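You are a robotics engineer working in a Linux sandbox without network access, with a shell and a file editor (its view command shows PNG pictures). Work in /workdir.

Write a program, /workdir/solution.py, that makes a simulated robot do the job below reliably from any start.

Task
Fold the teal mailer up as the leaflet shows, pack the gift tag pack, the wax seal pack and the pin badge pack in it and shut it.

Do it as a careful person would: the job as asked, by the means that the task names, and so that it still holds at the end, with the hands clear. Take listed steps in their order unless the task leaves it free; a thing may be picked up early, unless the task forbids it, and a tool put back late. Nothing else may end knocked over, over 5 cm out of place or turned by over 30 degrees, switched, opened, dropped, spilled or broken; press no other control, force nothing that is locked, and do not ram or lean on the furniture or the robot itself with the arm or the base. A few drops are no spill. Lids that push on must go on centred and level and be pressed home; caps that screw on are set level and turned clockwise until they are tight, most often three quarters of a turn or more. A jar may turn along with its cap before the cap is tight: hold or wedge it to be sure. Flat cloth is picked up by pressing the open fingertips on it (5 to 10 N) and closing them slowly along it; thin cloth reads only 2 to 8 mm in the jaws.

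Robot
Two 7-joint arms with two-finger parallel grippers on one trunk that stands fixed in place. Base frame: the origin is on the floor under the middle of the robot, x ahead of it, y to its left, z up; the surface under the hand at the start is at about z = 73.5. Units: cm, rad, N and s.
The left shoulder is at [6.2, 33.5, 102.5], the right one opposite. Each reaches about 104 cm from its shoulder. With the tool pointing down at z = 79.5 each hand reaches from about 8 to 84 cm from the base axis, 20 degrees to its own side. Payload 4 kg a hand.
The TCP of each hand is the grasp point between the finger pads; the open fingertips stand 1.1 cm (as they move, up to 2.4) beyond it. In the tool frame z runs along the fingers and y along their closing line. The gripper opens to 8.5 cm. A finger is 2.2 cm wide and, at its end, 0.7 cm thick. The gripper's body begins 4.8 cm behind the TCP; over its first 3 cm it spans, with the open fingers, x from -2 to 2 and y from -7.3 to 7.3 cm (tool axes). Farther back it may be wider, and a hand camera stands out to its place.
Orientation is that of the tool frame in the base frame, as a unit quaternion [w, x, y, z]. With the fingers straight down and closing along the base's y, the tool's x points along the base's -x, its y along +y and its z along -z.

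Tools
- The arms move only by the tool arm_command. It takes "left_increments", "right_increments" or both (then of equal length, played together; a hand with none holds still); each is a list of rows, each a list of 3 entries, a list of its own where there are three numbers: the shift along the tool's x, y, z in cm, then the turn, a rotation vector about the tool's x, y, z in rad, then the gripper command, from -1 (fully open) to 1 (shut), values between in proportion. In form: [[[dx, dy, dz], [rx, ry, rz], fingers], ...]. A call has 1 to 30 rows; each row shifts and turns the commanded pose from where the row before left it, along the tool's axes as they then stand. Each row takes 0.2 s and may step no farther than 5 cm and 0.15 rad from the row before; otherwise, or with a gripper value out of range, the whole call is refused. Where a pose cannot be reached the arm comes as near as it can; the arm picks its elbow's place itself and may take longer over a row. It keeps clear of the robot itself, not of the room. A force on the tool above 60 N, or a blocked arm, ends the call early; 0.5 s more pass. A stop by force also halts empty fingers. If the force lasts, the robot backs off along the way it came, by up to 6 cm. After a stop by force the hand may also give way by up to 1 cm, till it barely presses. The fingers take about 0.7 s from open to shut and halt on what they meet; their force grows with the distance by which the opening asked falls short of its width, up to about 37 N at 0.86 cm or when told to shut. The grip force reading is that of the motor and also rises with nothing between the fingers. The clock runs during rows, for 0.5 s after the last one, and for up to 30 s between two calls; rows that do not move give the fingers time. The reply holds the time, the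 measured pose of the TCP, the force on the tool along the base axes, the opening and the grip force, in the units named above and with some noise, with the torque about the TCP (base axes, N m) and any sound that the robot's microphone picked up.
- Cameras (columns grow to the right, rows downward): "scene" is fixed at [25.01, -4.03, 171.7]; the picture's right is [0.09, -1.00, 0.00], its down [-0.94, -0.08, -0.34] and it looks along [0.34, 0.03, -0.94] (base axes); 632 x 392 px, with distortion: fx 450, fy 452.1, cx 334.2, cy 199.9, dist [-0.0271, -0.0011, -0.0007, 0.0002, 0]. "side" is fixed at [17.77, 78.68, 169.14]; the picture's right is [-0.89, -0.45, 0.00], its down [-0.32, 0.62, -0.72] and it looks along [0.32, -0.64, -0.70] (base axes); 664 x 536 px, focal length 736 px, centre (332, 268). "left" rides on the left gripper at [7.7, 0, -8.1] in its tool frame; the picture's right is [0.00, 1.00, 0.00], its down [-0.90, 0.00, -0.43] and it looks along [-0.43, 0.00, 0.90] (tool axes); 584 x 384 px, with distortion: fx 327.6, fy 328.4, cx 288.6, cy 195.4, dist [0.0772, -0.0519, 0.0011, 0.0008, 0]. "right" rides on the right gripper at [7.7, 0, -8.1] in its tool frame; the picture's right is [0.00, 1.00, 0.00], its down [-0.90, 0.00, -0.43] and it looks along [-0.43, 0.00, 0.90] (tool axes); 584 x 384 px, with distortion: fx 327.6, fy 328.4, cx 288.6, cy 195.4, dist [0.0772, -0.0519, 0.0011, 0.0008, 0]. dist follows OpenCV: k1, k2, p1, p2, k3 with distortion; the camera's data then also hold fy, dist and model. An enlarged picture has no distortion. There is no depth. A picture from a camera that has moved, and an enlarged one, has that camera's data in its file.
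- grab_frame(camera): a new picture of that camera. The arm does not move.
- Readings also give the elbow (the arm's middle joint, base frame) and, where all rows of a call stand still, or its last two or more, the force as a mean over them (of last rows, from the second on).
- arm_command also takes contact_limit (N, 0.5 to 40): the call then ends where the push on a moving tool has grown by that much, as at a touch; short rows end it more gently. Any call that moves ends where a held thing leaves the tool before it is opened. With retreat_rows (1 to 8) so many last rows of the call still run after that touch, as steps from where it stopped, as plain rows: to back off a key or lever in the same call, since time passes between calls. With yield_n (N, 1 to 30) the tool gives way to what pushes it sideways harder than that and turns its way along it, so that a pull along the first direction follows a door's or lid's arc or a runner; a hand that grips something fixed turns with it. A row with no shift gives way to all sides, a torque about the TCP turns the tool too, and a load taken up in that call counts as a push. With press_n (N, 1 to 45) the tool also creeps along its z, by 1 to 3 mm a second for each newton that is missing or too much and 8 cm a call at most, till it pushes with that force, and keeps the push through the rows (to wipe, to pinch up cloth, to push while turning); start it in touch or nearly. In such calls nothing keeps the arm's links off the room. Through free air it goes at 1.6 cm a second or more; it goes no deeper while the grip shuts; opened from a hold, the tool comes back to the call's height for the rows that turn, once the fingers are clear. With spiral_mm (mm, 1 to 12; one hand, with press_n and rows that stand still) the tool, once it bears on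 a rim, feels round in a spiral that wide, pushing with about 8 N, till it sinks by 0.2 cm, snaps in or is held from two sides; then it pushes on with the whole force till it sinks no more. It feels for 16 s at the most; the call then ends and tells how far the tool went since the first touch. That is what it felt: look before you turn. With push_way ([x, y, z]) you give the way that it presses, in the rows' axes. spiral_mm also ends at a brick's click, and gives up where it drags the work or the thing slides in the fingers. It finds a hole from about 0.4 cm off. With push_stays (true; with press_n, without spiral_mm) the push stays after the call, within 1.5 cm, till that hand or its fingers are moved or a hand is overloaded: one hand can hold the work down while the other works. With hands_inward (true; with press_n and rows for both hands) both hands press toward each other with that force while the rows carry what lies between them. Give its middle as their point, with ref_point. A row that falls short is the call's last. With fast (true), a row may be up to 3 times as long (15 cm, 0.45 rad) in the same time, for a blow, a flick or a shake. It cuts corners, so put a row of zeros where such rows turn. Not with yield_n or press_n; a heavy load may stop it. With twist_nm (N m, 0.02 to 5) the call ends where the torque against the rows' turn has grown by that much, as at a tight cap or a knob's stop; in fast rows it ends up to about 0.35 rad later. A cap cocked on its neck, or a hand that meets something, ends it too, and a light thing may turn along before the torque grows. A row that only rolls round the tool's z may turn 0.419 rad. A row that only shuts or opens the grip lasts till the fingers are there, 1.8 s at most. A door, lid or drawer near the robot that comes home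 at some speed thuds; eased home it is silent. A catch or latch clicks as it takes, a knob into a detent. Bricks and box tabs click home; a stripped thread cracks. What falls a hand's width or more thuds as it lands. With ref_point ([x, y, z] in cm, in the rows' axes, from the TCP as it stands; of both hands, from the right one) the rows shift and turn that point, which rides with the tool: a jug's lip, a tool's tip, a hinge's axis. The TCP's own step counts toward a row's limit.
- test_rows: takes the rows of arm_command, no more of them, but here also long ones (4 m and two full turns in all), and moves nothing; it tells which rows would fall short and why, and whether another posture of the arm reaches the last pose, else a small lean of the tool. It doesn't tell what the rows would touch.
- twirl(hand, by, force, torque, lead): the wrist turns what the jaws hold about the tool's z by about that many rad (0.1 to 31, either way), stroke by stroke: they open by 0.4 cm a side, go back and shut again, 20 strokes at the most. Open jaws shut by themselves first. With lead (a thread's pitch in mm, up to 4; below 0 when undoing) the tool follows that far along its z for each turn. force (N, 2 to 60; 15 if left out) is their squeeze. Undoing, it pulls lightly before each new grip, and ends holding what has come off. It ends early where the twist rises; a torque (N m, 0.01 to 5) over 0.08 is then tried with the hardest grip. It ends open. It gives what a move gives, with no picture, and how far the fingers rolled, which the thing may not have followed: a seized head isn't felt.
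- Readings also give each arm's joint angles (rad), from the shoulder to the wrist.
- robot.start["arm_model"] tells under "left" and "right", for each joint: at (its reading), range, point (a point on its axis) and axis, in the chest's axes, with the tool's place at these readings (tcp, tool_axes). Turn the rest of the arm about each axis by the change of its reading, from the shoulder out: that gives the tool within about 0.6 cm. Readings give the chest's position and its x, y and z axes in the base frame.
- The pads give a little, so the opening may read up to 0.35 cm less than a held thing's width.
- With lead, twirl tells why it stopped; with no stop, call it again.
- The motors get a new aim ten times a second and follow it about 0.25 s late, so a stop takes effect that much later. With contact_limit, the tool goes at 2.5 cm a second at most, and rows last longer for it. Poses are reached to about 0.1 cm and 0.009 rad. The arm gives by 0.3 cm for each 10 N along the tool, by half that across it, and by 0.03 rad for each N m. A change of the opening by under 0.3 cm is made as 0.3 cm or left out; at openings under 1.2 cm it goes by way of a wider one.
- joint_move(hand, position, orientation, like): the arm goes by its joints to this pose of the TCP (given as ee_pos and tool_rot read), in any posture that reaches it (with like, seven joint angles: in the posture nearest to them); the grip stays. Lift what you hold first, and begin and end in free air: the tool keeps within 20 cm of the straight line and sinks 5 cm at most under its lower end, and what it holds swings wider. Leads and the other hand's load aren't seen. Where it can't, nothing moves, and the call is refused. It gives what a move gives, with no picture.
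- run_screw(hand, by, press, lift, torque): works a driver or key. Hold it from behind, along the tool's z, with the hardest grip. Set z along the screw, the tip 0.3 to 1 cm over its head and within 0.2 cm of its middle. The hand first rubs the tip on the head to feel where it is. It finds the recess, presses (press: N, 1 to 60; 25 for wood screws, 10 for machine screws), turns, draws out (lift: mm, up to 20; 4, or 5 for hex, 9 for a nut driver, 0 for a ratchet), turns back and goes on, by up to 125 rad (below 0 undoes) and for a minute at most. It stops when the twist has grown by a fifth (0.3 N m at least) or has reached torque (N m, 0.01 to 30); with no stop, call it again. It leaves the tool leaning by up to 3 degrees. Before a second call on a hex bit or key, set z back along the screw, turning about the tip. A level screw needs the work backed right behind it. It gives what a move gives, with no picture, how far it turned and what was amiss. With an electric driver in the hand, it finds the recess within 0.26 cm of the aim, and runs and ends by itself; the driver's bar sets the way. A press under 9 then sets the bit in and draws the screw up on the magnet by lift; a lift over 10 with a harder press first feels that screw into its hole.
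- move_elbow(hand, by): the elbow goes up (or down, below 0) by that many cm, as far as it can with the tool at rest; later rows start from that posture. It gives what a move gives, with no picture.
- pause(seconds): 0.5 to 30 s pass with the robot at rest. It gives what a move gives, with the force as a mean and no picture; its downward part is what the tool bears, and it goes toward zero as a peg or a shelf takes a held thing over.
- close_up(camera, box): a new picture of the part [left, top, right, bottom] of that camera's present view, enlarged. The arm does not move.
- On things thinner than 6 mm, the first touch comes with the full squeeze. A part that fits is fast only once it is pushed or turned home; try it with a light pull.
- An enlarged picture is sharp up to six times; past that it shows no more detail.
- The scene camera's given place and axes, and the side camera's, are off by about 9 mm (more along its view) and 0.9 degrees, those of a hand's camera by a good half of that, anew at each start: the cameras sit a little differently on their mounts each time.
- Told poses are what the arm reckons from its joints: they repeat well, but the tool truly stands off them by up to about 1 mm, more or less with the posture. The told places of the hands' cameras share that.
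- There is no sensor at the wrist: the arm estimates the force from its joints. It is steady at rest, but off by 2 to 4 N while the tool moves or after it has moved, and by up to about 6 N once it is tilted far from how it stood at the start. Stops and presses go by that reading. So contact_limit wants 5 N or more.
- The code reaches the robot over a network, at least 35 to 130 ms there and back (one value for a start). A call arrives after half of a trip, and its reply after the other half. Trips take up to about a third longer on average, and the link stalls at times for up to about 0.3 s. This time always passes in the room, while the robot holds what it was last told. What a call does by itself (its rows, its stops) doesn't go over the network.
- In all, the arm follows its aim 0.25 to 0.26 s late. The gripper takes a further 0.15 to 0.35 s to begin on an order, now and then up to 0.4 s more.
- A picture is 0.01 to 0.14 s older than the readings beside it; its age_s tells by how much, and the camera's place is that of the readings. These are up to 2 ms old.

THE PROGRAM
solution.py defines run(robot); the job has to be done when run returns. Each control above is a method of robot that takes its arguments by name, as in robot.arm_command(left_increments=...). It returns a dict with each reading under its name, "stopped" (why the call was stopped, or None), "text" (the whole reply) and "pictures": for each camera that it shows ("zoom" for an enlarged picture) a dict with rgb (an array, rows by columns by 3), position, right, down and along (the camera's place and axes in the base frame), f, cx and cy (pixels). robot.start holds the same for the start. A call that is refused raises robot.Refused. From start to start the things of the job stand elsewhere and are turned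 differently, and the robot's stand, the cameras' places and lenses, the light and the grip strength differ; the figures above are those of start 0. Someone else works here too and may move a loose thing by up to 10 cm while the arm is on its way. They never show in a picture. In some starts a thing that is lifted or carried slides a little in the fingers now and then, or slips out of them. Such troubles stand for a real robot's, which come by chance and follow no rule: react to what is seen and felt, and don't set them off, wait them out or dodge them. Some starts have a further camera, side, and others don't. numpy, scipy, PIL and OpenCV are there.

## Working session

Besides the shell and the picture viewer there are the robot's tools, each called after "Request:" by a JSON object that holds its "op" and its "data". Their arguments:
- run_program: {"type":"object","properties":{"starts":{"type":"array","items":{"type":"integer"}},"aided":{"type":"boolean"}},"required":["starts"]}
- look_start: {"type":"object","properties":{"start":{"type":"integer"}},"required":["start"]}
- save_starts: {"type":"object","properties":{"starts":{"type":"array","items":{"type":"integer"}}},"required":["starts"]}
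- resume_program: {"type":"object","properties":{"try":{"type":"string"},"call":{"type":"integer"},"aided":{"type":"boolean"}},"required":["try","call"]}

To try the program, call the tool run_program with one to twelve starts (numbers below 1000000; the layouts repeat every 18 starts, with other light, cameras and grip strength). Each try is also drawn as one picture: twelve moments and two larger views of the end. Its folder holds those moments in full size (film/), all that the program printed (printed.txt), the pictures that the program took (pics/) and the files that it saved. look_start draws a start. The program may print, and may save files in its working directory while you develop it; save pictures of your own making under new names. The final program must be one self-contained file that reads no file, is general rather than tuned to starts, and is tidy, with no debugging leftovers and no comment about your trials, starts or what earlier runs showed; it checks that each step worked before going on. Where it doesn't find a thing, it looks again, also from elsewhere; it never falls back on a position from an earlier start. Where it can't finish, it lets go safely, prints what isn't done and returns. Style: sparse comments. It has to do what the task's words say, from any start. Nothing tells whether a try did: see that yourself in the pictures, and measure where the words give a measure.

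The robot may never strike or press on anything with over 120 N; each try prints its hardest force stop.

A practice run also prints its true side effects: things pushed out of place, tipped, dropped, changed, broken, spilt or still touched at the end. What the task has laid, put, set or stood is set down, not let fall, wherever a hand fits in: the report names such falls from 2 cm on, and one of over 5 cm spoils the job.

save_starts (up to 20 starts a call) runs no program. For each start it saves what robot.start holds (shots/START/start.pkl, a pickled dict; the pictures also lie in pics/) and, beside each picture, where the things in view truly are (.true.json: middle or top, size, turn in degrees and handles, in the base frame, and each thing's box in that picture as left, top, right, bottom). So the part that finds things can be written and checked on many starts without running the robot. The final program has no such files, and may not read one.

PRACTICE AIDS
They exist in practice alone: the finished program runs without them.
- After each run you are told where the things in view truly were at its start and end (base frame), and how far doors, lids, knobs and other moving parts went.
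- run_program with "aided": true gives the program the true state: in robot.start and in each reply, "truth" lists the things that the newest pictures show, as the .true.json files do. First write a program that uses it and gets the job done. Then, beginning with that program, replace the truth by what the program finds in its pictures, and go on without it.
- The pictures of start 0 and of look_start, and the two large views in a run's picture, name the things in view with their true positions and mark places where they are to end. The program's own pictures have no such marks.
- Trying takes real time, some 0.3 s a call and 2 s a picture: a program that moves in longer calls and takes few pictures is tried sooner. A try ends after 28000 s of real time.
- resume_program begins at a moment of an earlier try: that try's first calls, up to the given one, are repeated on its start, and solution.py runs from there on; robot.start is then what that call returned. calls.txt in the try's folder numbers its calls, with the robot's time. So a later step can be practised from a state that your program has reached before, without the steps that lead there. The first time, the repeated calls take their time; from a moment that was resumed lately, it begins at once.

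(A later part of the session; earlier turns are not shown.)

```bash
kill -- -4225 2>/dev/null; ps aux | grep python | head; cd /workdir; ls; ls dev; cat /tmp/bash_jobs.1000/f202a9108101/stdout | tail -30; nproc; free -g
```

```text
agent     4231 98.9  0.0      0     0 ?        Z    13:07  11:36 [python3.13] <defunct>
agent     4260  0.0  0.0   4320  2680 ?        S    13:19   0:00 grep python
C
L
S
dev
mont.py
pics
runs
shots
solution.py
start0
v
arm.py
core.py
dbg.py
e.py
e2.py
e3.py
e_p1.py
f1.py
f1_shut.py
f2.py
f2_old.py
f3.py
lib0.py
loc.py
rect.py
sim.py
t1.py
t2.py
t3.py
t4.py
t5.py
t6.py
2
               total        used        free      shared  buff/cache   available
Mem:               3           0           3           0           0           3
Swap:              0           0           0
```

```bash
cd /workdir; cat dev/core.py dev/dbg.py dev/f1.py
```

```text
import re

import numpy as np
import cv2
from scipy.spatial.transform import Rotation

A = np.array
LEFT, RIGHT = 1, -1
HAND = {LEFT: 'left', RIGHT: 'right'}
EX, EY, EZ = np.eye(3)


def sin(deg):
    return np.sin(np.radians(deg))


def cos(deg):
    return np.cos(np.radians(deg))


def unit(v):
    return A(v, float) / np.linalg.norm(v)


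def turn(axis, deg):
    return Rotation.from_rotvec(np.radians(deg) * A(axis, float)).as_matrix()


def rotvec(M):
    return Rotation.from_matrix(M).as_rotvec()


def aim(back, camera):
    """Tool frame with the wrist toward `back` and the hand camera toward `camera`."""
    z = -unit(back)
    x = unit(camera - z * (z @ camera))
    return np.c_[x, np.cross(z, x), z]


def lean(side=0, forward=0, camera=-EX):
    """Tool pointing down, its wrist leaning to +y by `side` and to -x by `forward` degrees."""
    return aim([-sin(forward), sin(side) * cos(forward), cos(side) * cos(forward)], A(camera, float))


def tip_length(width):
    """How far the fingertips stand beyond the TCP."""
    return np.sqrt(5.75 ** 2 - (width / 2 - 0.55) ** 2) - 3.3


class Frame:
    """A place and heading on the table; hand poses are given in it by the fingertips' middle."""

    def __init__(self, origin, yaw=0.0):
        self.o, self.yaw, self.M = A(origin, float), yaw, turn(EZ, yaw)

    def point(self, p):
        return self.o + A(p, float) @ self.M.T

    def local(self, p):
        return (A(p, float) - self.o) @ self.M

    def __call__(self, tip, M, width=0.0):
        M = self.M @ M
        return self.point(tip) - M[:, 2] * tip_length(width), M, width


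class Trouble(Exception):
    pass


class Hands:
    """Moves both hands through lists of (position, frame, opening)."""

    def __init__(self, robot):
        self.robot, self.last = robot, robot.start
        self.loaded = set()  # hands whose commanded pose lies deeper than the measured one
        self.cmd = {s: self.pose(s) + (8.5 if self.width(s) > 8 else self.width(s),) for s in HAND}

    def pose(self, s):
        w, x, y, z = self.last[HAND[s] + '_tool_rot']
        return A(self.last[HAND[s] + '_ee_pos'], float), Rotation.from_quat([x, y, z, w]).as_matrix()

    def width(self, s):
        return self.last[HAND[s] + '_width']

    def force(self, s):
        return A(self.last[HAND[s] + '_force'], float)

    def tip(self, s):
        p, M = self.pose(s)
        return p + M[:, 2] * tip_length(self.width(s))

    def off(self, s, goal):
        p, M = self.pose(s)
        return np.linalg.norm(p - goal[0]), np.degrees(np.linalg.norm(rotvec(M.T @ goal[1])))

    def steps(self, paths, speed):
        """Cuts the paths into rows; the hands pass their n-th waypoints together."""
        rows, at = {s: [] for s in paths}, {s: self.cmd[s] for s in paths}
        for i in range(max(map(len, paths.values()))):
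            to = {s: path[min(i, len(path) - 1)] for s, path in paths.items()}
            spin = {s: rotvec(at[s][1].T @ to[s][1]) for s in paths}
            n = max(max(np.linalg.norm(to[s][0] - at[s][0]) / speed, np.linalg.norm(spin[s]) / 0.14,
                        abs(to[s][2] - at[s][2]) / 2.2) for s in paths)
            n = max(1, int(np.ceil(n - 1e-3)))
            for s in paths:
                (p, M, w), (q, _, v) = at[s], to[s]
                rows[s] += [(p + (q - p) * f, M @ Rotation.from_rotvec(spin[s] * f).as_matrix(), w + (v - w) * f)
                            for f in np.arange(1, n + 1) / n]
            at = to
        return rows

    def go(self, paths, speed=3.0, carrying=False, **options):
        """Runs the paths. Returns None, or why they weren't followed to the end."""
        rows = self.steps(paths, speed)
        while any(rows.values()):
            call = {}
            for s in rows:
                call[HAND[s] + '_increments'] = out = []
                for q, N, w in rows[s][:30]:
                    p, M, _ = self.cmd[s]
                    out.append([(M.T @ (q - p)).tolist(), rotvec(M.T @ N).tolist(),
                                float(np.clip(1 - w / 4.25, -1, 1))])
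                    self.cmd[s] = q, N, w
            self.last = self.robot.arm_command(**call, **options)
            why = self.last['stopped']
            row = re.search(r'stopped in row (\d+)', self.last['text']) if why else None
            done = int(row.group(1)) if row else len(out)
            if 'out of reach' in self.last['text']:
                why = why or 'out of reach'
            for s in rows:
                if why or 'press_n' in options or (s in self.loaded and np.linalg.norm(self.force(s)) < 8):
                    self.cmd[s] = self.pose(s) + (rows[s][min(done, len(out)) - 1][2],)
                    (self.loaded.add if 'press_n' in options else self.loaded.discard)(s)
            if why and (carrying or 'left the tool' not in why):
                return why
            rows = {s: rows[s][done:] or (rows[s][-1:] if why else []) for s in rows}
            if why:
                rows = self.steps(rows, 4.9)

    def here(self, s, shift=(0, 0, 0), width=None):
        p, M, w = self.cmd[s]
        return p + shift, M, w if width is None else width

    def travel(self, s, pose, like):
        x, y, z, w = Rotation.from_matrix(pose[1]).as_quat()
        self.last = self.robot.joint_move(hand=HAND[s], position=pose[0].tolist(), orientation=[w, x, y, z], like=like)
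        self.cmd[s] = self.pose(s) + (self.cmd[s][2],)
import builtins, pickle
np.set_printoptions(precision=2, suppress=True, linewidth=200)
REAL = 'SIM' not in globals()
if REAL:
    _log = open('log.txt', 'w')
    def print(*a, **k):
        builtins.print(*a, **k, file=_log); _log.flush()
class Tap:
    def __init__(s, r):
        s.r = r; s.start = r.start; s.Refused = r.Refused; s.th = {}; s.n = 0; s.take(r.start); s.all = open('calls_full.txt', 'w')
    def take(s, r):
        s.now = {t['name'].replace('teal mailer ', ''): t for t in r.get('truth', [])}; s.th.update(s.now)
    def __getattr__(s, k):
        def f(**a):
            r = getattr(s.r, k)(**a); s.take(r); s.n += 1
            if REAL:
                s.all.write(f"#{s.n} {k} {r['text']}\n"); s.all.flush()
                extra = [l for l in r['text'].split('\n') if l.strip() and l.split(':')[0] not in r and not l.startswith(('picture', 'truth'))]
                if extra and k not in ('grab_frame', 'close_up', 'test_rows'): print(f'  #{s.n}', ' '.join(extra)[:260])
            elif r.get('text'): print('  ', r['text'])
            return r
        return f
def short(k): return ''.join(w[0] for w in k.split()) if ' ' in k else k
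def show(H, tag, hs=()):
    R = H.robot; m = R.now.get('teal mailer')
    o = f"{tag} #{R.n} t={H.last['t']} " + (f"box {m['centre']} {(m['yaw']+270)%360-180:.0f} t{m['tilt']:.0f} " if m else '')
    o += ' '.join(f"{short(k)}={t['now']:.0f}" for k, t in sorted(R.now.items()) if 'now' in t and abs(t['now']) > 1.5)
    for s in hs:
        e = H.off(s, H.cmd[s]); o += f" |{HAND[s][0]} e{e[0]:.2f},{e[1]:.1f} F{H.force(s).round(0)} w{H.width(s)}"
        if REAL: o += f" q{A(H.last[HAND[s]+'_joint angles'])}"
    print(o)
def truebox(R):
    m = R.th['teal mailer']; return Frame([*m['centre'][:2], 73.5], (m['yaw'] + 270) % 360 - 180)
def snap(R, cam, name=None):
    p = R.grab_frame(camera=cam)['pictures'][cam]
    if name and REAL:
        cv2.imwrite(name + '.png', p['rgb'][..., ::-1]); pickle.dump((p, R.now), open(name + '.pkl', 'wb'))
    return p
BACK, FRONT = 1, -1
HALF_X, HALF_Y, EAR_Y = 5.9, 9.33, 9.0


def flank(s, deg):
    return lean(s * deg, 0, [0, -s, 1])


def on_wall(k, angle, h, y, out=0.0):
    """The point `h` up the front or back wall and `out` off its outer face."""
    return A([k * (HALF_X + h * cos(angle) + out * sin(angle)), y, 0.15 + h * sin(angle) - out * cos(angle)])


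def press(H, s, force, way=-EZ, rows=3, stay=True):
    H.go({s: [H.here(s)] * rows}, press_n=force, push_stays=stay, push_way=(H.cmd[s][1].T @ unit(way)).tolist())


def crease(H, s, way):
    press(H, s, 45, way, 15, False); show(H, 'hard', HAND)
    press(H, s, 5, way, 7, False); show(H, 'eased', [s])


def rise(H, *hands):
    H.go({s: [H.here(s, [0, 0, 4])] for s in hands}, 4)


def hold_side(H, B, s, tilt=0):
    M = flank(s, 40)
    path = [B([HALF_X + 3.75 - 9.05 * cos(a), s * 17.6, 9.05 * sin(a) + 1.0], M, 7.5) for a in np.linspace(tilt + 12, 0, 4)]
    H.go({s: path})
    press(H, s, 35)


def ramp(B, y, edge, up):
    """Pose of a shut hand that carries a card's edge `up` above its fingertips."""
    M = lean(0, 25)
    return B(A([edge[0], y, edge[2]]) + M @ A([1.1, 0, up]), M)


def under_front(B, y):
    """The way down past the overhanging front edge."""
    return [ramp(B, y, [-18.5, 0, 11], 3.0), ramp(B, y, [-14.7, 0, 3], 3.0), ramp(B, y, [-13.2, 0, -1.2], 3.0)]


def lift_base(H, B):
    M = flank(LEFT, 55)
    way = under_front(B, 0)
    H.go({LEFT: [B([8, 10, 18], lean(20, 0, [-.5, -1, 0])), B([11, 6.5, 10], M)], RIGHT: [ramp(B, -3, [-14, 0, 16], 3.0)]}, 4.5)
    H.go({LEFT: [B([11, 6.5, 3], M), B([11, 6.5, 1.2], M)]}, 4)
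    press(H, LEFT, 25)
    arc = [ramp(B, 1, [HALF_X - (18.5 - b * b / 7000) * cos(b), 0, 18.3 * sin(b)], 3.0) for b in range(0, 89, 8)]
    H.go({RIGHT: way[1:] + arc}); show(H, 'up', HAND)
    H.go({RIGHT: arc[-2:3:-2] + [ramp(B, -2, [-15, 0, 11], 3.0), ramp(B, -6, [-14, 0, 20], 3.0)]}, 4); show(H, 'down', HAND)
    rise(H, LEFT)
    H.go({LEFT: [B([12, 14, 8], M), B([15, 21, 7], flank(LEFT, 66))],
          RIGHT: [B([-6, -16, 18], lean(-20, 0, [-.3, 1, 0]), 3), B([1.6, -17.6, 11], flank(RIGHT, 40), 7.5)]}, 4.5); show(H, 'air', HAND)


def back_wall(H, B):
    def at(angle, h, y, out, tilt, yaw):
        return B(on_wall(BACK, angle, h, y, out), turn(EZ, -yaw) @ flank(LEFT, tilt))

    under = [at(28, 11, 19, 2.8, 66, 0), at(28, 11, 11.5, 2.8, 66, 0), at(42, 10, 10.5, 2, 68, 8), at(55, 8.2, 8.8, 1.5, 70, 16)]
    over = [at(70, 6.2, 7.6, 1.2, 70, 28), at(85, 5.6, 7.3, 1, 68, 36), at(100, 5.4, 7, 1, 60, 34), at(116, 5.5, 6.3, 1, 50, 24),
            at(130, 5.6, 5.4, 1.1, 41, 12), at(142, 5.7, 4.8, 1.1, 34, 0)]
    H.go({LEFT: under + over}); show(H, 'over', HAND)
    crease(H, LEFT, B.M @ [-0.2, 0, -1])
    H.go({LEFT: over[::-1] + [at(62, 6, 9, 2.5, 58, 14), at(62, 6.5, 18, 3, 58, 0)]}); show(H, 'rest', HAND)


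def front_wall(H, B, s):
    y = -s * 4
    arc = [ramp(B, y, on_wall(FRONT, a, 6.7, 0, 0.15), 3.0) for a in (0, 15, 30, 45, 60)]
    arc += [ramp(B, y, on_wall(FRONT, a, h, 0, 0.15), 0) for a, h in ((75, 4.2), (90, 4.4), (105, 4.6), (122, 4.9), (138, 5.3))]
    H.go({s: [B([0, s * 19, 13], flank(s, 35)), B([-10, s * 10, 14], lean(s * 15, 15, [-.8, -s, 0])), ramp(B, y, [-15, 0, 7], 3.0)]}, 4.5)
    H.go({s: under_front(B, y)[1:] + arc}); show(H, 'over', HAND)
    crease(H, s, B.M @ [0.15, 0, -1])
    H.go({s: arc[:4:-1] + [ramp(B, y, [-11, 0, 5], 0), ramp(B, y, [-12, 0, 10], 0)]}); show(H, 'rest', HAND)


def flap_poses(B, s, k, hinge, M):
    """Poses for folding a flap that is hinged upright at `hinge` toward the box's middle.

    The working fingertip stands `u` inside the flap's wall and `v` beyond the hinge;
    the other finger keeps `gap` outside the wall."""
    across = M[:, 1] * np.sign(M[0, 1]) * k

    def at(u, v, gap=None):
        tip = A(hinge) + [-k * u, s * (v + 1.1 * abs(M[1, 0])), 0]
        width = 1.3 if gap is None else (u + 0.15 + gap) * abs(across[0]) + max(-v, 0) * abs(across[1])
        return B(tip + across * width / 2, M, width)

    fold = [at(3.3 * sin(a) - 0.3, 3.3 * cos(a), 2.0) for a in (15, 40, 65, 90, 112)]
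    fold += [at(2.6, -2.6, 1.5), at(1.9, -3.5, 0.5)] + [at(0.65, -3.5, 0.1)] * 3
    away = [at(2.8, -3.5, 1.5)] * 2 + [at(4.0, -1, 2.0), at(4.4, 2.5, 2.0)]
    return at, fold, away


def ear(H, B, s, k):
    if k == BACK:
        M = turn(EZ, s * 16) @ flank(s, 66)
        at, fold, away = flap_poses(B, s, k, [6.2, s * EAR_Y, 3.0], M)
        start = [at(-7, 7), at(-7, 1), at(-5.5, 1.2), at(-2.4, 2.8)]
    else:
        M = flank(s, 25)
        at, fold, away = flap_poses(B, s, k, [-6.15, s * EAR_Y, 2.4], M)
        start = [at(-4.6, -4), at(-4.4, -1.5), at(-3.9, 0.8), at(-2.4, 2.6)]
    H.go({s: [(start[0][0] + [0, 0, 6], M, 1.3)]}, 4.5)
    H.go({s: start + fold}); show(H, 'pinched', HAND)
    H.go({s: away + [(away[-1][0] + B.M @ [0, s * 3, 6], M, 5)]}); show(H, 'ear', HAND)
```

```bash
cd /workdir; cat dev/f2.py dev/f3.py dev/e.py dev/e2.py dev/e3.py
```

```text
def between(B, C, f):
    return Frame(B.o + f * (C.o - B.o), B.yaw + f * (C.yaw - B.yaw))


def drag(H, B, C):
    """Moves the mailer from B to C under the fingertips of both hands."""
    push = dict(press_n=12, push_way=(H.cmd[LEFT][1].T @ -EZ).tolist())
    H.go({s: [H.here(s)] * 4 for s in HAND}, **push)
    spots = {s: B.local(H.tip(s)) for s in HAND}
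    frames = [between(B, C, f) for f in (.25, .5, .75, 1, 1, 1)]
    H.go({s: [H.here(s, F.point(spots[s]) - B.point(spots[s])) for F in frames] for s in HAND}, 1.2, **push)


def front_grip(B, s, width=0.0, back=0.0):
    M = flank(s, 30)
    return B(A([-HALF_X, s * 3.8, 3.0]) - M[:, 2] * back, M, width)


def curl_side(H, B, s, edge):
    """Swings the side flap out over the table's edge, picks it up there and bends it over."""
    C = Frame([edge + 4.5, *B.o[1:]], s * 11)
    M = flank(s, 42)

    def at(f, x, y, z):
        F = between(B, C, f)
        N = turn(EZ, B.yaw - F.yaw) @ M
        return F(A([x, s * y, z]) - N[:, 0] * 1.1, N)

    def arc(f, x, angle, r):
        return at(f, x, HALF_Y + r * cos(angle), r * sin(angle))

    H.go({s: [at(f, -4.5, 27.5, 7) for f in (0.5, 1)], -s: [front_grip(between(B, C, f), -s) for f in (0.5, 1)]}, 2.5)
    H.go({s: [at(1, -4.5, 24, 0.5), at(1, -4.5, 21.4, -2.3), at(1, -4.5, 20.8, -2.2)]}); show(H, 'below', HAND)
    way = [(1, -4.5, 5, 11.5), (1, -4.3, 20, 11.2), (0.7, -3.8, 35, 10.9), (0.3, -3, 50, 10.7), (0, -2.2, 65, 10.5),
           (0, -1.4, 80, 10.3), (0, -0.7, 95, 10.1)]
    over = [at(0, 0, 5.8, 8.7), at(0, 0, 4.8, 7.4)]
    H.go({s: [arc(*w) for w in way] + over, -s: [front_grip(between(B, C, w[0]), -s) for w in way]}); show(H, 'curled', HAND)
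    H.go({s: [at(0, 0, 6.5, 10), at(0, 0, 11, 12)]})


def raise_back(H, B, s):
    """Pushes the lid by its wing till the back wall stands upright."""
    M = flank(s, 42)
    behind = [B([2, s * 18, 14], M), B([12, s * 17, 14], M), B([12, s * 9.8, 13], M)]
    H.go({s: behind + [B([6.1, s * 9.8, 13], M)] * 2}); show(H, 'pushed', HAND)
    H.go({s: [B([9.3, s * 9.8, 13], M)]}, 0.6)
    H.go({s: [B([11, s * 17, 14], M), B([2, s * 23, 12], M)]}, 4); show(H, 'upright', HAND)


def lock_side(H, B, s):
    """Rolls the inner wall over the ears and squeezes the double wall shut."""
    def inner(y, z, tilt, width):
        M = lean(s * tilt)
        return B(A([0, s * y, z]) + M[:, 1] * s * width / 2, M, width)

    def both(a, b):
        d = A(a) - b
        return inner(*a, np.degrees(np.arctan2(d[1], -d[0])), np.hypot(*d))

    H.go({s: [B([0, s * 24, 10], lean(s * 35, 0, [-1, -s * .8, 0]), 3), inner(20, 7.6, 30, 8.4)]}, 4)
    H.go({s: [inner(y, z, 30, 8.4) for y, z in ((14.5, 7.6), (11, 8.2), (9.4, 8.1))]}); show(H, 'up', HAND)
    for a, b in (((8, 7.8), (12.7, 4.6)), ((6.4, 7.6), (10.9, 4.5)), ((5.2, 7.2), (9.65, 4.2)), ((5.1, 5.8), (9.55, 3.6)), ((5.8, 4.3), (9.55, 3.1)),
                 ((6.9, 3.2), (9.5, 2.9)), ((7.9, 2.9), (9.5, 2.9)), ((8.3, 2.9), (9.48, 2.9)), ((8.65, 2.9), (9.35, 2.9))):
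        H.go({s: [both(a, b)] * 2}, 1.5); show(H, str(a), [s])
    H.go({s: [inner(7.5, 3.2, 0, 3)] * 3 + [inner(7.5, 9, 0, 3)]}); show(H, 'open', HAND)


LID = A([6.2, 0, 6.46])
LID_LENGTH, WING_Y = 11.29, 8.2


def lid_grip(B, s, width=0.0, back=0.0):
    M = flank(s, 60)
    return B(LID + [0, s * 6.0, 7.3] - M[:, 2] * back, M, width)


def tuck(H, B, s):
    M = flank(s, 60)

    def at(angle, out):
        return B(LID + [out * cos(angle) - 3.8 * sin(angle), s * 4, LID_LENGTH + 3.8 * cos(angle) + out * sin(angle)], M)

    H.go({s: [B([5, s * 19, 21], M), B([11, s * 13, 21], M), at(0, 4)]}, 4)
    arc = [at(a, 1.0) for a in (0, 25, 50, 75, 100)]
    H.go({s: arc + arc[-1:]}); show(H, 'tuck', HAND)
    H.go({s: [at(75, 1.2), at(50, 2.0), B([5, s * 12, 24], M)]})


def wing(H, B, s):
    """Folds the wing flat onto the lid and keeps hold of both."""
    M = flank(s, 60)
    at, fold, away = flap_poses(B, s, BACK, LID + [0, s * WING_Y, 5.6], M)
    H.go({s: [at(-1, 11), at(-5, 9), at(-5, 3), at(-2.4, 3.2)]}, 4)
    H.go({s: fold}); show(H, 'wing', HAND)
    return [at(2.6, -3.5, 0.3)] * 2 + [at(3.8, -1.5, 0.3), at(4.2, 1, 0.3), at(4.2, 3, 1.5), at(4.2, 9, 2.0)]


def backstop(H, B, s):
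    M = lean(s * 38, -20)
    H.go({s: [B([9, s * 20, 13], lean(s * 45, -10, [-1, -s, 0])), B([12, s * 13, 9], M), B([11, s * 5, 5.5], M), B([7.9, s * 5, 5.2], M)]}, 4)


def shut(H, B, s):
    """Takes the lid's front corner between two fingers and steers the tuck flap in."""
    def corner(lid):
        return A([6.9, -s * 4, 6.43]) + LID_LENGTH * A([-cos(lid), 0, sin(lid)])

    def by_rear(tip, forward, width):
        return B(tip - A([cos(forward), 0, sin(forward)]) * width / 2, lean(0, forward, -s * EY), width)

    def straddle(lid, fold, r, forward, slack=0.0):
        a = lid - fold
        front = A([-r * cos(a) + 0.15 * sin(a), 0, r * sin(a) + 0.15 * cos(a)])
        gap = min(8.4, (0.15 - front @ [sin(lid), 0, cos(lid)]) / sin(lid + forward) + slack)
        return by_rear(corner(lid) + front + A([cos(forward), 0, sin(forward)]) * gap, forward, gap)

    def on_lid(lid, forward):
        return by_rear(corner(lid) + [3.2 * cos(lid), 0, 0.15 - 3.2 * sin(lid)], forward, 4.6)

    first = straddle(92, 48, 4.2, 0, 5)
    H.go({s: [(first[0] + [0, s * 10, 5], lean(s * 25, 0, -s * EY), 8.4), (first[0] + [0, 0, 3], *first[1:])]}, 4)
    for w in ((92, 52, 4.2, 0, 5), (82, 70, 4.2, 0, 4), (69, 86, 4.2, 5, 2.5), (56, 100, 4, 14, 1.0), (44, 111, 3.7, 22, 0.2), (33, 116, 3.4, 25), (23, 113, 3.1, 25)):
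        H.go({s: [straddle(*w)] * 2}, 2); show(H, str(w[:2]), [s])
    H.go({s: [on_lid(19, 10), on_lid(13, -6), on_lid(4, -10)]}, 1.5); show(H, 'down', [s])
    press(H, s, 10, rows=6, stay=False); show(H, 'pressed', [s])
    H.go({s: [H.here(s, [0, 0, 4]), H.here(s, [0, s * 3, 12])]}, 2); show(H, 'free', [s])
POSTURE = {LEFT: [0, 0.5, -0.6, 1.4, 0.3, 1.3, 2.5], RIGHT: [-0.4, 0.6, -1.0, 1.45, 0.45, 1.4, 2.5]}
def hinge_frame(R, name=None):
    if name:
        for c in ('left', 'right'): snap(R, c, f'{name}_{c}')
    snap(R,'scene',name and name+'_scene'); t=R.th; yaw=truebox(R).yaw
    if t['teal mailer']['tilt'] < 5: return truebox(R)
    p=A(t['back wall']['pivot'])
    return Frame([p[0]-5.9*cos(yaw),p[1]-5.9*sin(yaw),73.5],yaw)
def fix(R,n,a):
    if not REAL: s=R.r; s.m.qpos_spring[s.m.joint(n).qposadr[0]]=np.radians(a); s.peak[s.J.index(n)]=np.radians(a/.58+14.5); s.tick(20)
def drag0(H, B, C):
    W = Frame([0, 0, 0]); M = lean()
    def at(f, s, z): return W(Frame(B.o + f * (C.o - B.o), B.yaw + f * (C.yaw - B.yaw)).point([2, s * 13, z]), M)
    H.go({s: [at(0, s, 5), at(0, s, 0.5)] for s in HAND}, 4)
    drag(H, B, C)
    H.go({s: [H.here(s, [0, 0, 3]), H.here(s, [0, s * 4, 14])] for s in HAND}, 4)
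def run(robot):
    R = Tap(robot); H = Hands(R); B = truebox(R); W = Frame([0, 0, 0])
    if REAL:
        for s in HAND: H.travel(s, W([48, s * 26, 102], lean(), 8.5), POSTURE[s])
    show(H, 'ready', HAND); snap(R, 'scene', 'ready_scene')
    C = Frame([49.3, -5, 73.5]) if B.o[0] > 47 else Frame([43.8, -1.5, 73.5])
    for i in range(3):
        if np.linalg.norm(B.o - C.o) < .5 and abs(B.yaw) < 2: break
        drag0(H, B, C); B = hinge_frame(R, 'dragged'); B = truebox(R); show(H, 'flat')
    lift_base(H, B); B=hinge_frame(R, 'lifted'); show(H, 'lifted'); hold_side(H,B,RIGHT,27); B=hinge_frame(R); show(H,'held',HAND)
    back_wall(H, B); fix(R,'back wall',83); B=hinge_frame(R, 'back'); show(H, 'back')
    front_wall(H,B,LEFT); fix(R,'front wall',83); B=hinge_frame(R, 'front'); show(H, 'front')
    H.go({LEFT:[B([-11,8,13],lean(15,10,[-1,-1,0]))]},4.5)
    ear(H,B,LEFT,FRONT); B=hinge_frame(R, 'lf'); show(H, 'lf')
    H.go({LEFT:[B([6,21,10],flank(LEFT,55),3)]},4.5)
    ear(H,B,LEFT,BACK); B=hinge_frame(R, 'lb'); show(H, 'lb')
    H.go({LEFT:[B([0,17.6,6],flank(LEFT,40),7.5)]},4); hold_side(H,B,LEFT)
    rise(H,RIGHT); H.go({RIGHT:[B([8,-20,9],flank(RIGHT,60),3)]},4)
    ear(H,B,RIGHT,BACK); B=hinge_frame(R, 'rb'); show(H, 'rb')
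    H.go({RIGHT:[B([-6,-20,10],flank(RIGHT,45),3)]},4.5)
    ear(H,B,RIGHT,FRONT); B=hinge_frame(R, 'rf'); show(H, 'rf')
    sides(R, H, C.o[0] - 8.3)
def sides(R, H, edge):
    B = hinge_frame(R)
    H.loaded.add(LEFT); rise(H, LEFT); H.go({LEFT: [B([-2, 16, 13], flank(LEFT, 35), 5)], RIGHT: [B([-3, -24, 10], flank(RIGHT, 42))]}, 4)
    for s in (RIGHT, LEFT):
        if s == LEFT:
            H.go({LEFT: [front_grip(B, LEFT, 4)] * 3 + [front_grip(B, LEFT, 4, 7), B([-4, 24, 11], flank(LEFT, 42))]}, 4)
            H.go({RIGHT: [B([-3, -10, 12], lean(-15, 0, [-1, 1, 0]), 5)]}, 4)
        H.go({-s: [front_grip(B, -s, 5, 7), front_grip(B, -s, 5)] + [front_grip(B, -s)] * 3}); show(H, 'gripped', HAND)
        curl_side(H, B, s, edge); hinge_frame(R, f'curled{s}'); show(H, 'curled')
        if s == RIGHT: raise_back(H, B, s)
        else: H.go({s: [B([0, s * 23, 11], flank(s, 42))]}, 4)
        lock_side(H, B, s); hinge_frame(R, f'locked{s}'); show(H, 'locked')
    return B
def packs(R, H, B):
    H.go({RIGHT: [front_grip(B, RIGHT, 4)] * 3 + [front_grip(B, RIGHT, 4, 7), B([-4, -22, 20], lean(-15, 0, [-1, 1, 0]), 7), B([-2, -26, 24], lean(), 7)],
          LEFT: [B([0, 14, 16], lean(), 3), B([-2, 26, 24], lean(), 7)]}, 4)
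    for n, name in enumerate(('gift tag pack', 'pin badge pack', 'wax seal pack')):
        snap(R, 'scene'); t = R.th[name]; w = t['size'][1]; s = LEFT if t['centre'][1] > B.o[1] else RIGHT
        P = Frame([*t['centre'][:2], 73.5], (t['yaw'] + 90) % 180 - 90); M = lean()
        H.go({s: [P([0, 0, 24], M, w + 2.4), P([0, 0, 12], M, w + 2.4)]}, 4.5); snap(R, HAND[s], f'over{n}')
        H.go({s: [P([0, 0, 1], M, w + 2.4)] + [P([0, 0, 0.35], M, w - 0.4)] * 4 + [P([0, 0, 3], M, w - 0.4)]}, 3, True); show(H, name, [s])
        print('grip', H.last[HAND[s] + '_gripper_force'])
        z = 0.3 + 1.6 * n + 0.35
        H.go({s: [P([0, 0, 9], M, w - 0.4), B([0, s * 17, 9], M, w - 0.4), B([0, 0, 9], M, w - 0.4)]}, 4, True); snap(R, HAND[s], f'held{n}')
        H.go({s: [B([0.2, 0, z + 1], M, w - 0.4)]}, 3, True)
        print(H.go({s: [B([0.2, 0, z - 0.3], M, w - 0.4)]}, 0.3, True, contact_limit=6)); show(H, 'set', [s])
        H.go({s: [H.here(s, [0, 0, 0], w + 1.5)] * 3 + [B([0, 0, 12], M, w + 1.5), B([-3, s * 4, 15], M, w + 1.5)]}, 4); snap(R, HAND[s], f'packed{n}')
        H.go({s: [B([-3, s * 22, 22], M, 7)]}, 4); print(R.th[name])
def lids(R, H, B):
    H.go({RIGHT: [B([-2, -22, 18], flank(RIGHT, 45))], LEFT: [B([0, 22, 18], lean(30, 0, [-1, -1, 0]), 4), lid_grip(B, LEFT, 6, 12)]}, 4)
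    H.go({LEFT: [lid_grip(B, LEFT, 6)] + [lid_grip(B, LEFT)] * 3}); show(H, 'lid held', HAND)
    tuck(H, B, RIGHT); hinge_frame(R, 'tuck'); show(H, 'tuck rest')
    right = wing(H, B, RIGHT)
    H.go({LEFT: [lid_grip(B, LEFT, 4)] * 3 + [lid_grip(B, LEFT, 4, 11)]})
    left = wing(H, B, LEFT)
    H.go({LEFT: left, RIGHT: right}); hinge_frame(R, 'wings'); show(H, 'wings', HAND)
def closing(R, H):
    B = truebox(R); backstop(H, B, LEFT); show(H, 'backstop', HAND); shut(H, B, RIGHT); H.go({LEFT: [H.here(LEFT, [3, 2, 2]), H.here(LEFT, [3, 12, 12])]}); hinge_frame(R, 'shut'); show(H, 'end')
def run(robot):
    R = Tap(robot); H = Hands(R)
    B = sides(R, H, 41); packs(R, H, B); lids(R, H, hinge_frame(R)); closing(R, H)
```

```bash
cd /workdir; cat dev/loc.py dev/t3.py dev/t4.py dev/t5.py dev/t6.py; cat S C L; wc dev/sim.py
```

```text
import sys,time,os; sys.path.insert(0,'/workdir/dev'); os.chdir('/tmp')
from sim import Sim
SIM=1
def load(*fs):
    for f in fs: exec(compile(open(f'/workdir/dev/{f}.py').read(),f,'exec'),globals())
load('core','dbg')
exec(open('/workdir/dev/loc.py').read()); load('f1','f2','f3','e','e2'); first=run; load('e3'); S=sides
def sides(R,H,edge): s.save('/tmp/b.pkl'); B=S(R,H,edge); s.save('/tmp/c.pkl'); packs(R,H,B); lids(R,H,hinge_frame(R)); s.save('/tmp/d.pkl'); closing(R,H)
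s=Sim((52,-7,15),packs={'gift tag pack':(73.8,19,45),'wax seal pack':(62,-36,172),'pin badge pack':(77.8,-29,72)},edge=41); s.film(.1); first(s); print(s.arms(),s.maxF)
exec(open('/workdir/dev/loc.py').read()); load('f1','f2','e','e2')
s=Sim.load('/tmp/b.pkl'); fix(Tap(s),'back wall',80); fix(Tap(s),'front wall',80); s.film(.1); R=Tap(s); H=Hands(R); t=s.d.time; sides(R,H,41); print(s.arms(t),s.maxF); s.save('/tmp/c.pkl')
s.sheet('/workdir/v/a.png',n=20,cols=5,t0=t+3,t1=t+32,views=((-50,-12,22),),at=(-4,-9,6),f=480,size=(280,220))
s.touches(t+10,t+36,'right')
exec(open('/workdir/dev/loc.py').read()); load('f1','f2','f3','e','e2','e3')
s=Sim.load('/tmp/c.pkl'); s.film(.1); R=Tap(s); H=Hands(R); t=s.d.time; H.cmd[RIGHT]=H.here(RIGHT,width=0); lids(R,H,hinge_frame(R)); print(s.arms(t),s.maxF); s.save('/tmp/d.pkl')
t=s.d.time; closing(R,H); print(s.arms(t),s.maxF)
s.sheet('/workdir/v/a.png',n=12,cols=6,t0=t+3,views=((-8,-50,12),),at=(0,0,12),f=420,size=(250,210))
exec(open('/workdir/dev/loc.py').read()); load('f1','f2','f3','e','e2','e3')
s=Sim.load('/tmp/d.pkl'); s.film(.1); R=Tap(s); H=Hands(R)
t=s.d.time; closing(R,H); print(s.arms(t),s.maxF); s.touches(t,t+30,'left')
s.sheet('/workdir/v/a.png',n=12,cols=6,t0=t+5,views=((-8,-50,12),),at=(0,0,12),f=420,size=(250,210))
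#!/bin/bash
# S run start [width]: compact log
sed -E 's/ q\[[^]]*\]//g; s/, 73\.[678]\]/]/; s/ t0 / /; s/ +/ /g; s/\. / /g; s/\.\]/]/g; /joints allow/d' /workdir/runs/$1_start$2/log.txt | cut -c1-${3:-150}
#!/bin/bash
sed -E 's/ q\[[^]]*\]//g; s/, 73\.[678]\]/]/; s/ t0 / /; s/ +/ /g; s/\. / /g; s/\.\]/]/g; /joints allow/d' | sed -E "s/ ($1)=-?[0-9]+//g" | cut -c1-${2:-200}
#!/bin/bash
date; d=$(ls -d /workdir/runs/*/ | tail -1); echo $d; cat $d/log.txt
  270  1233 19559 dev/sim.py
```

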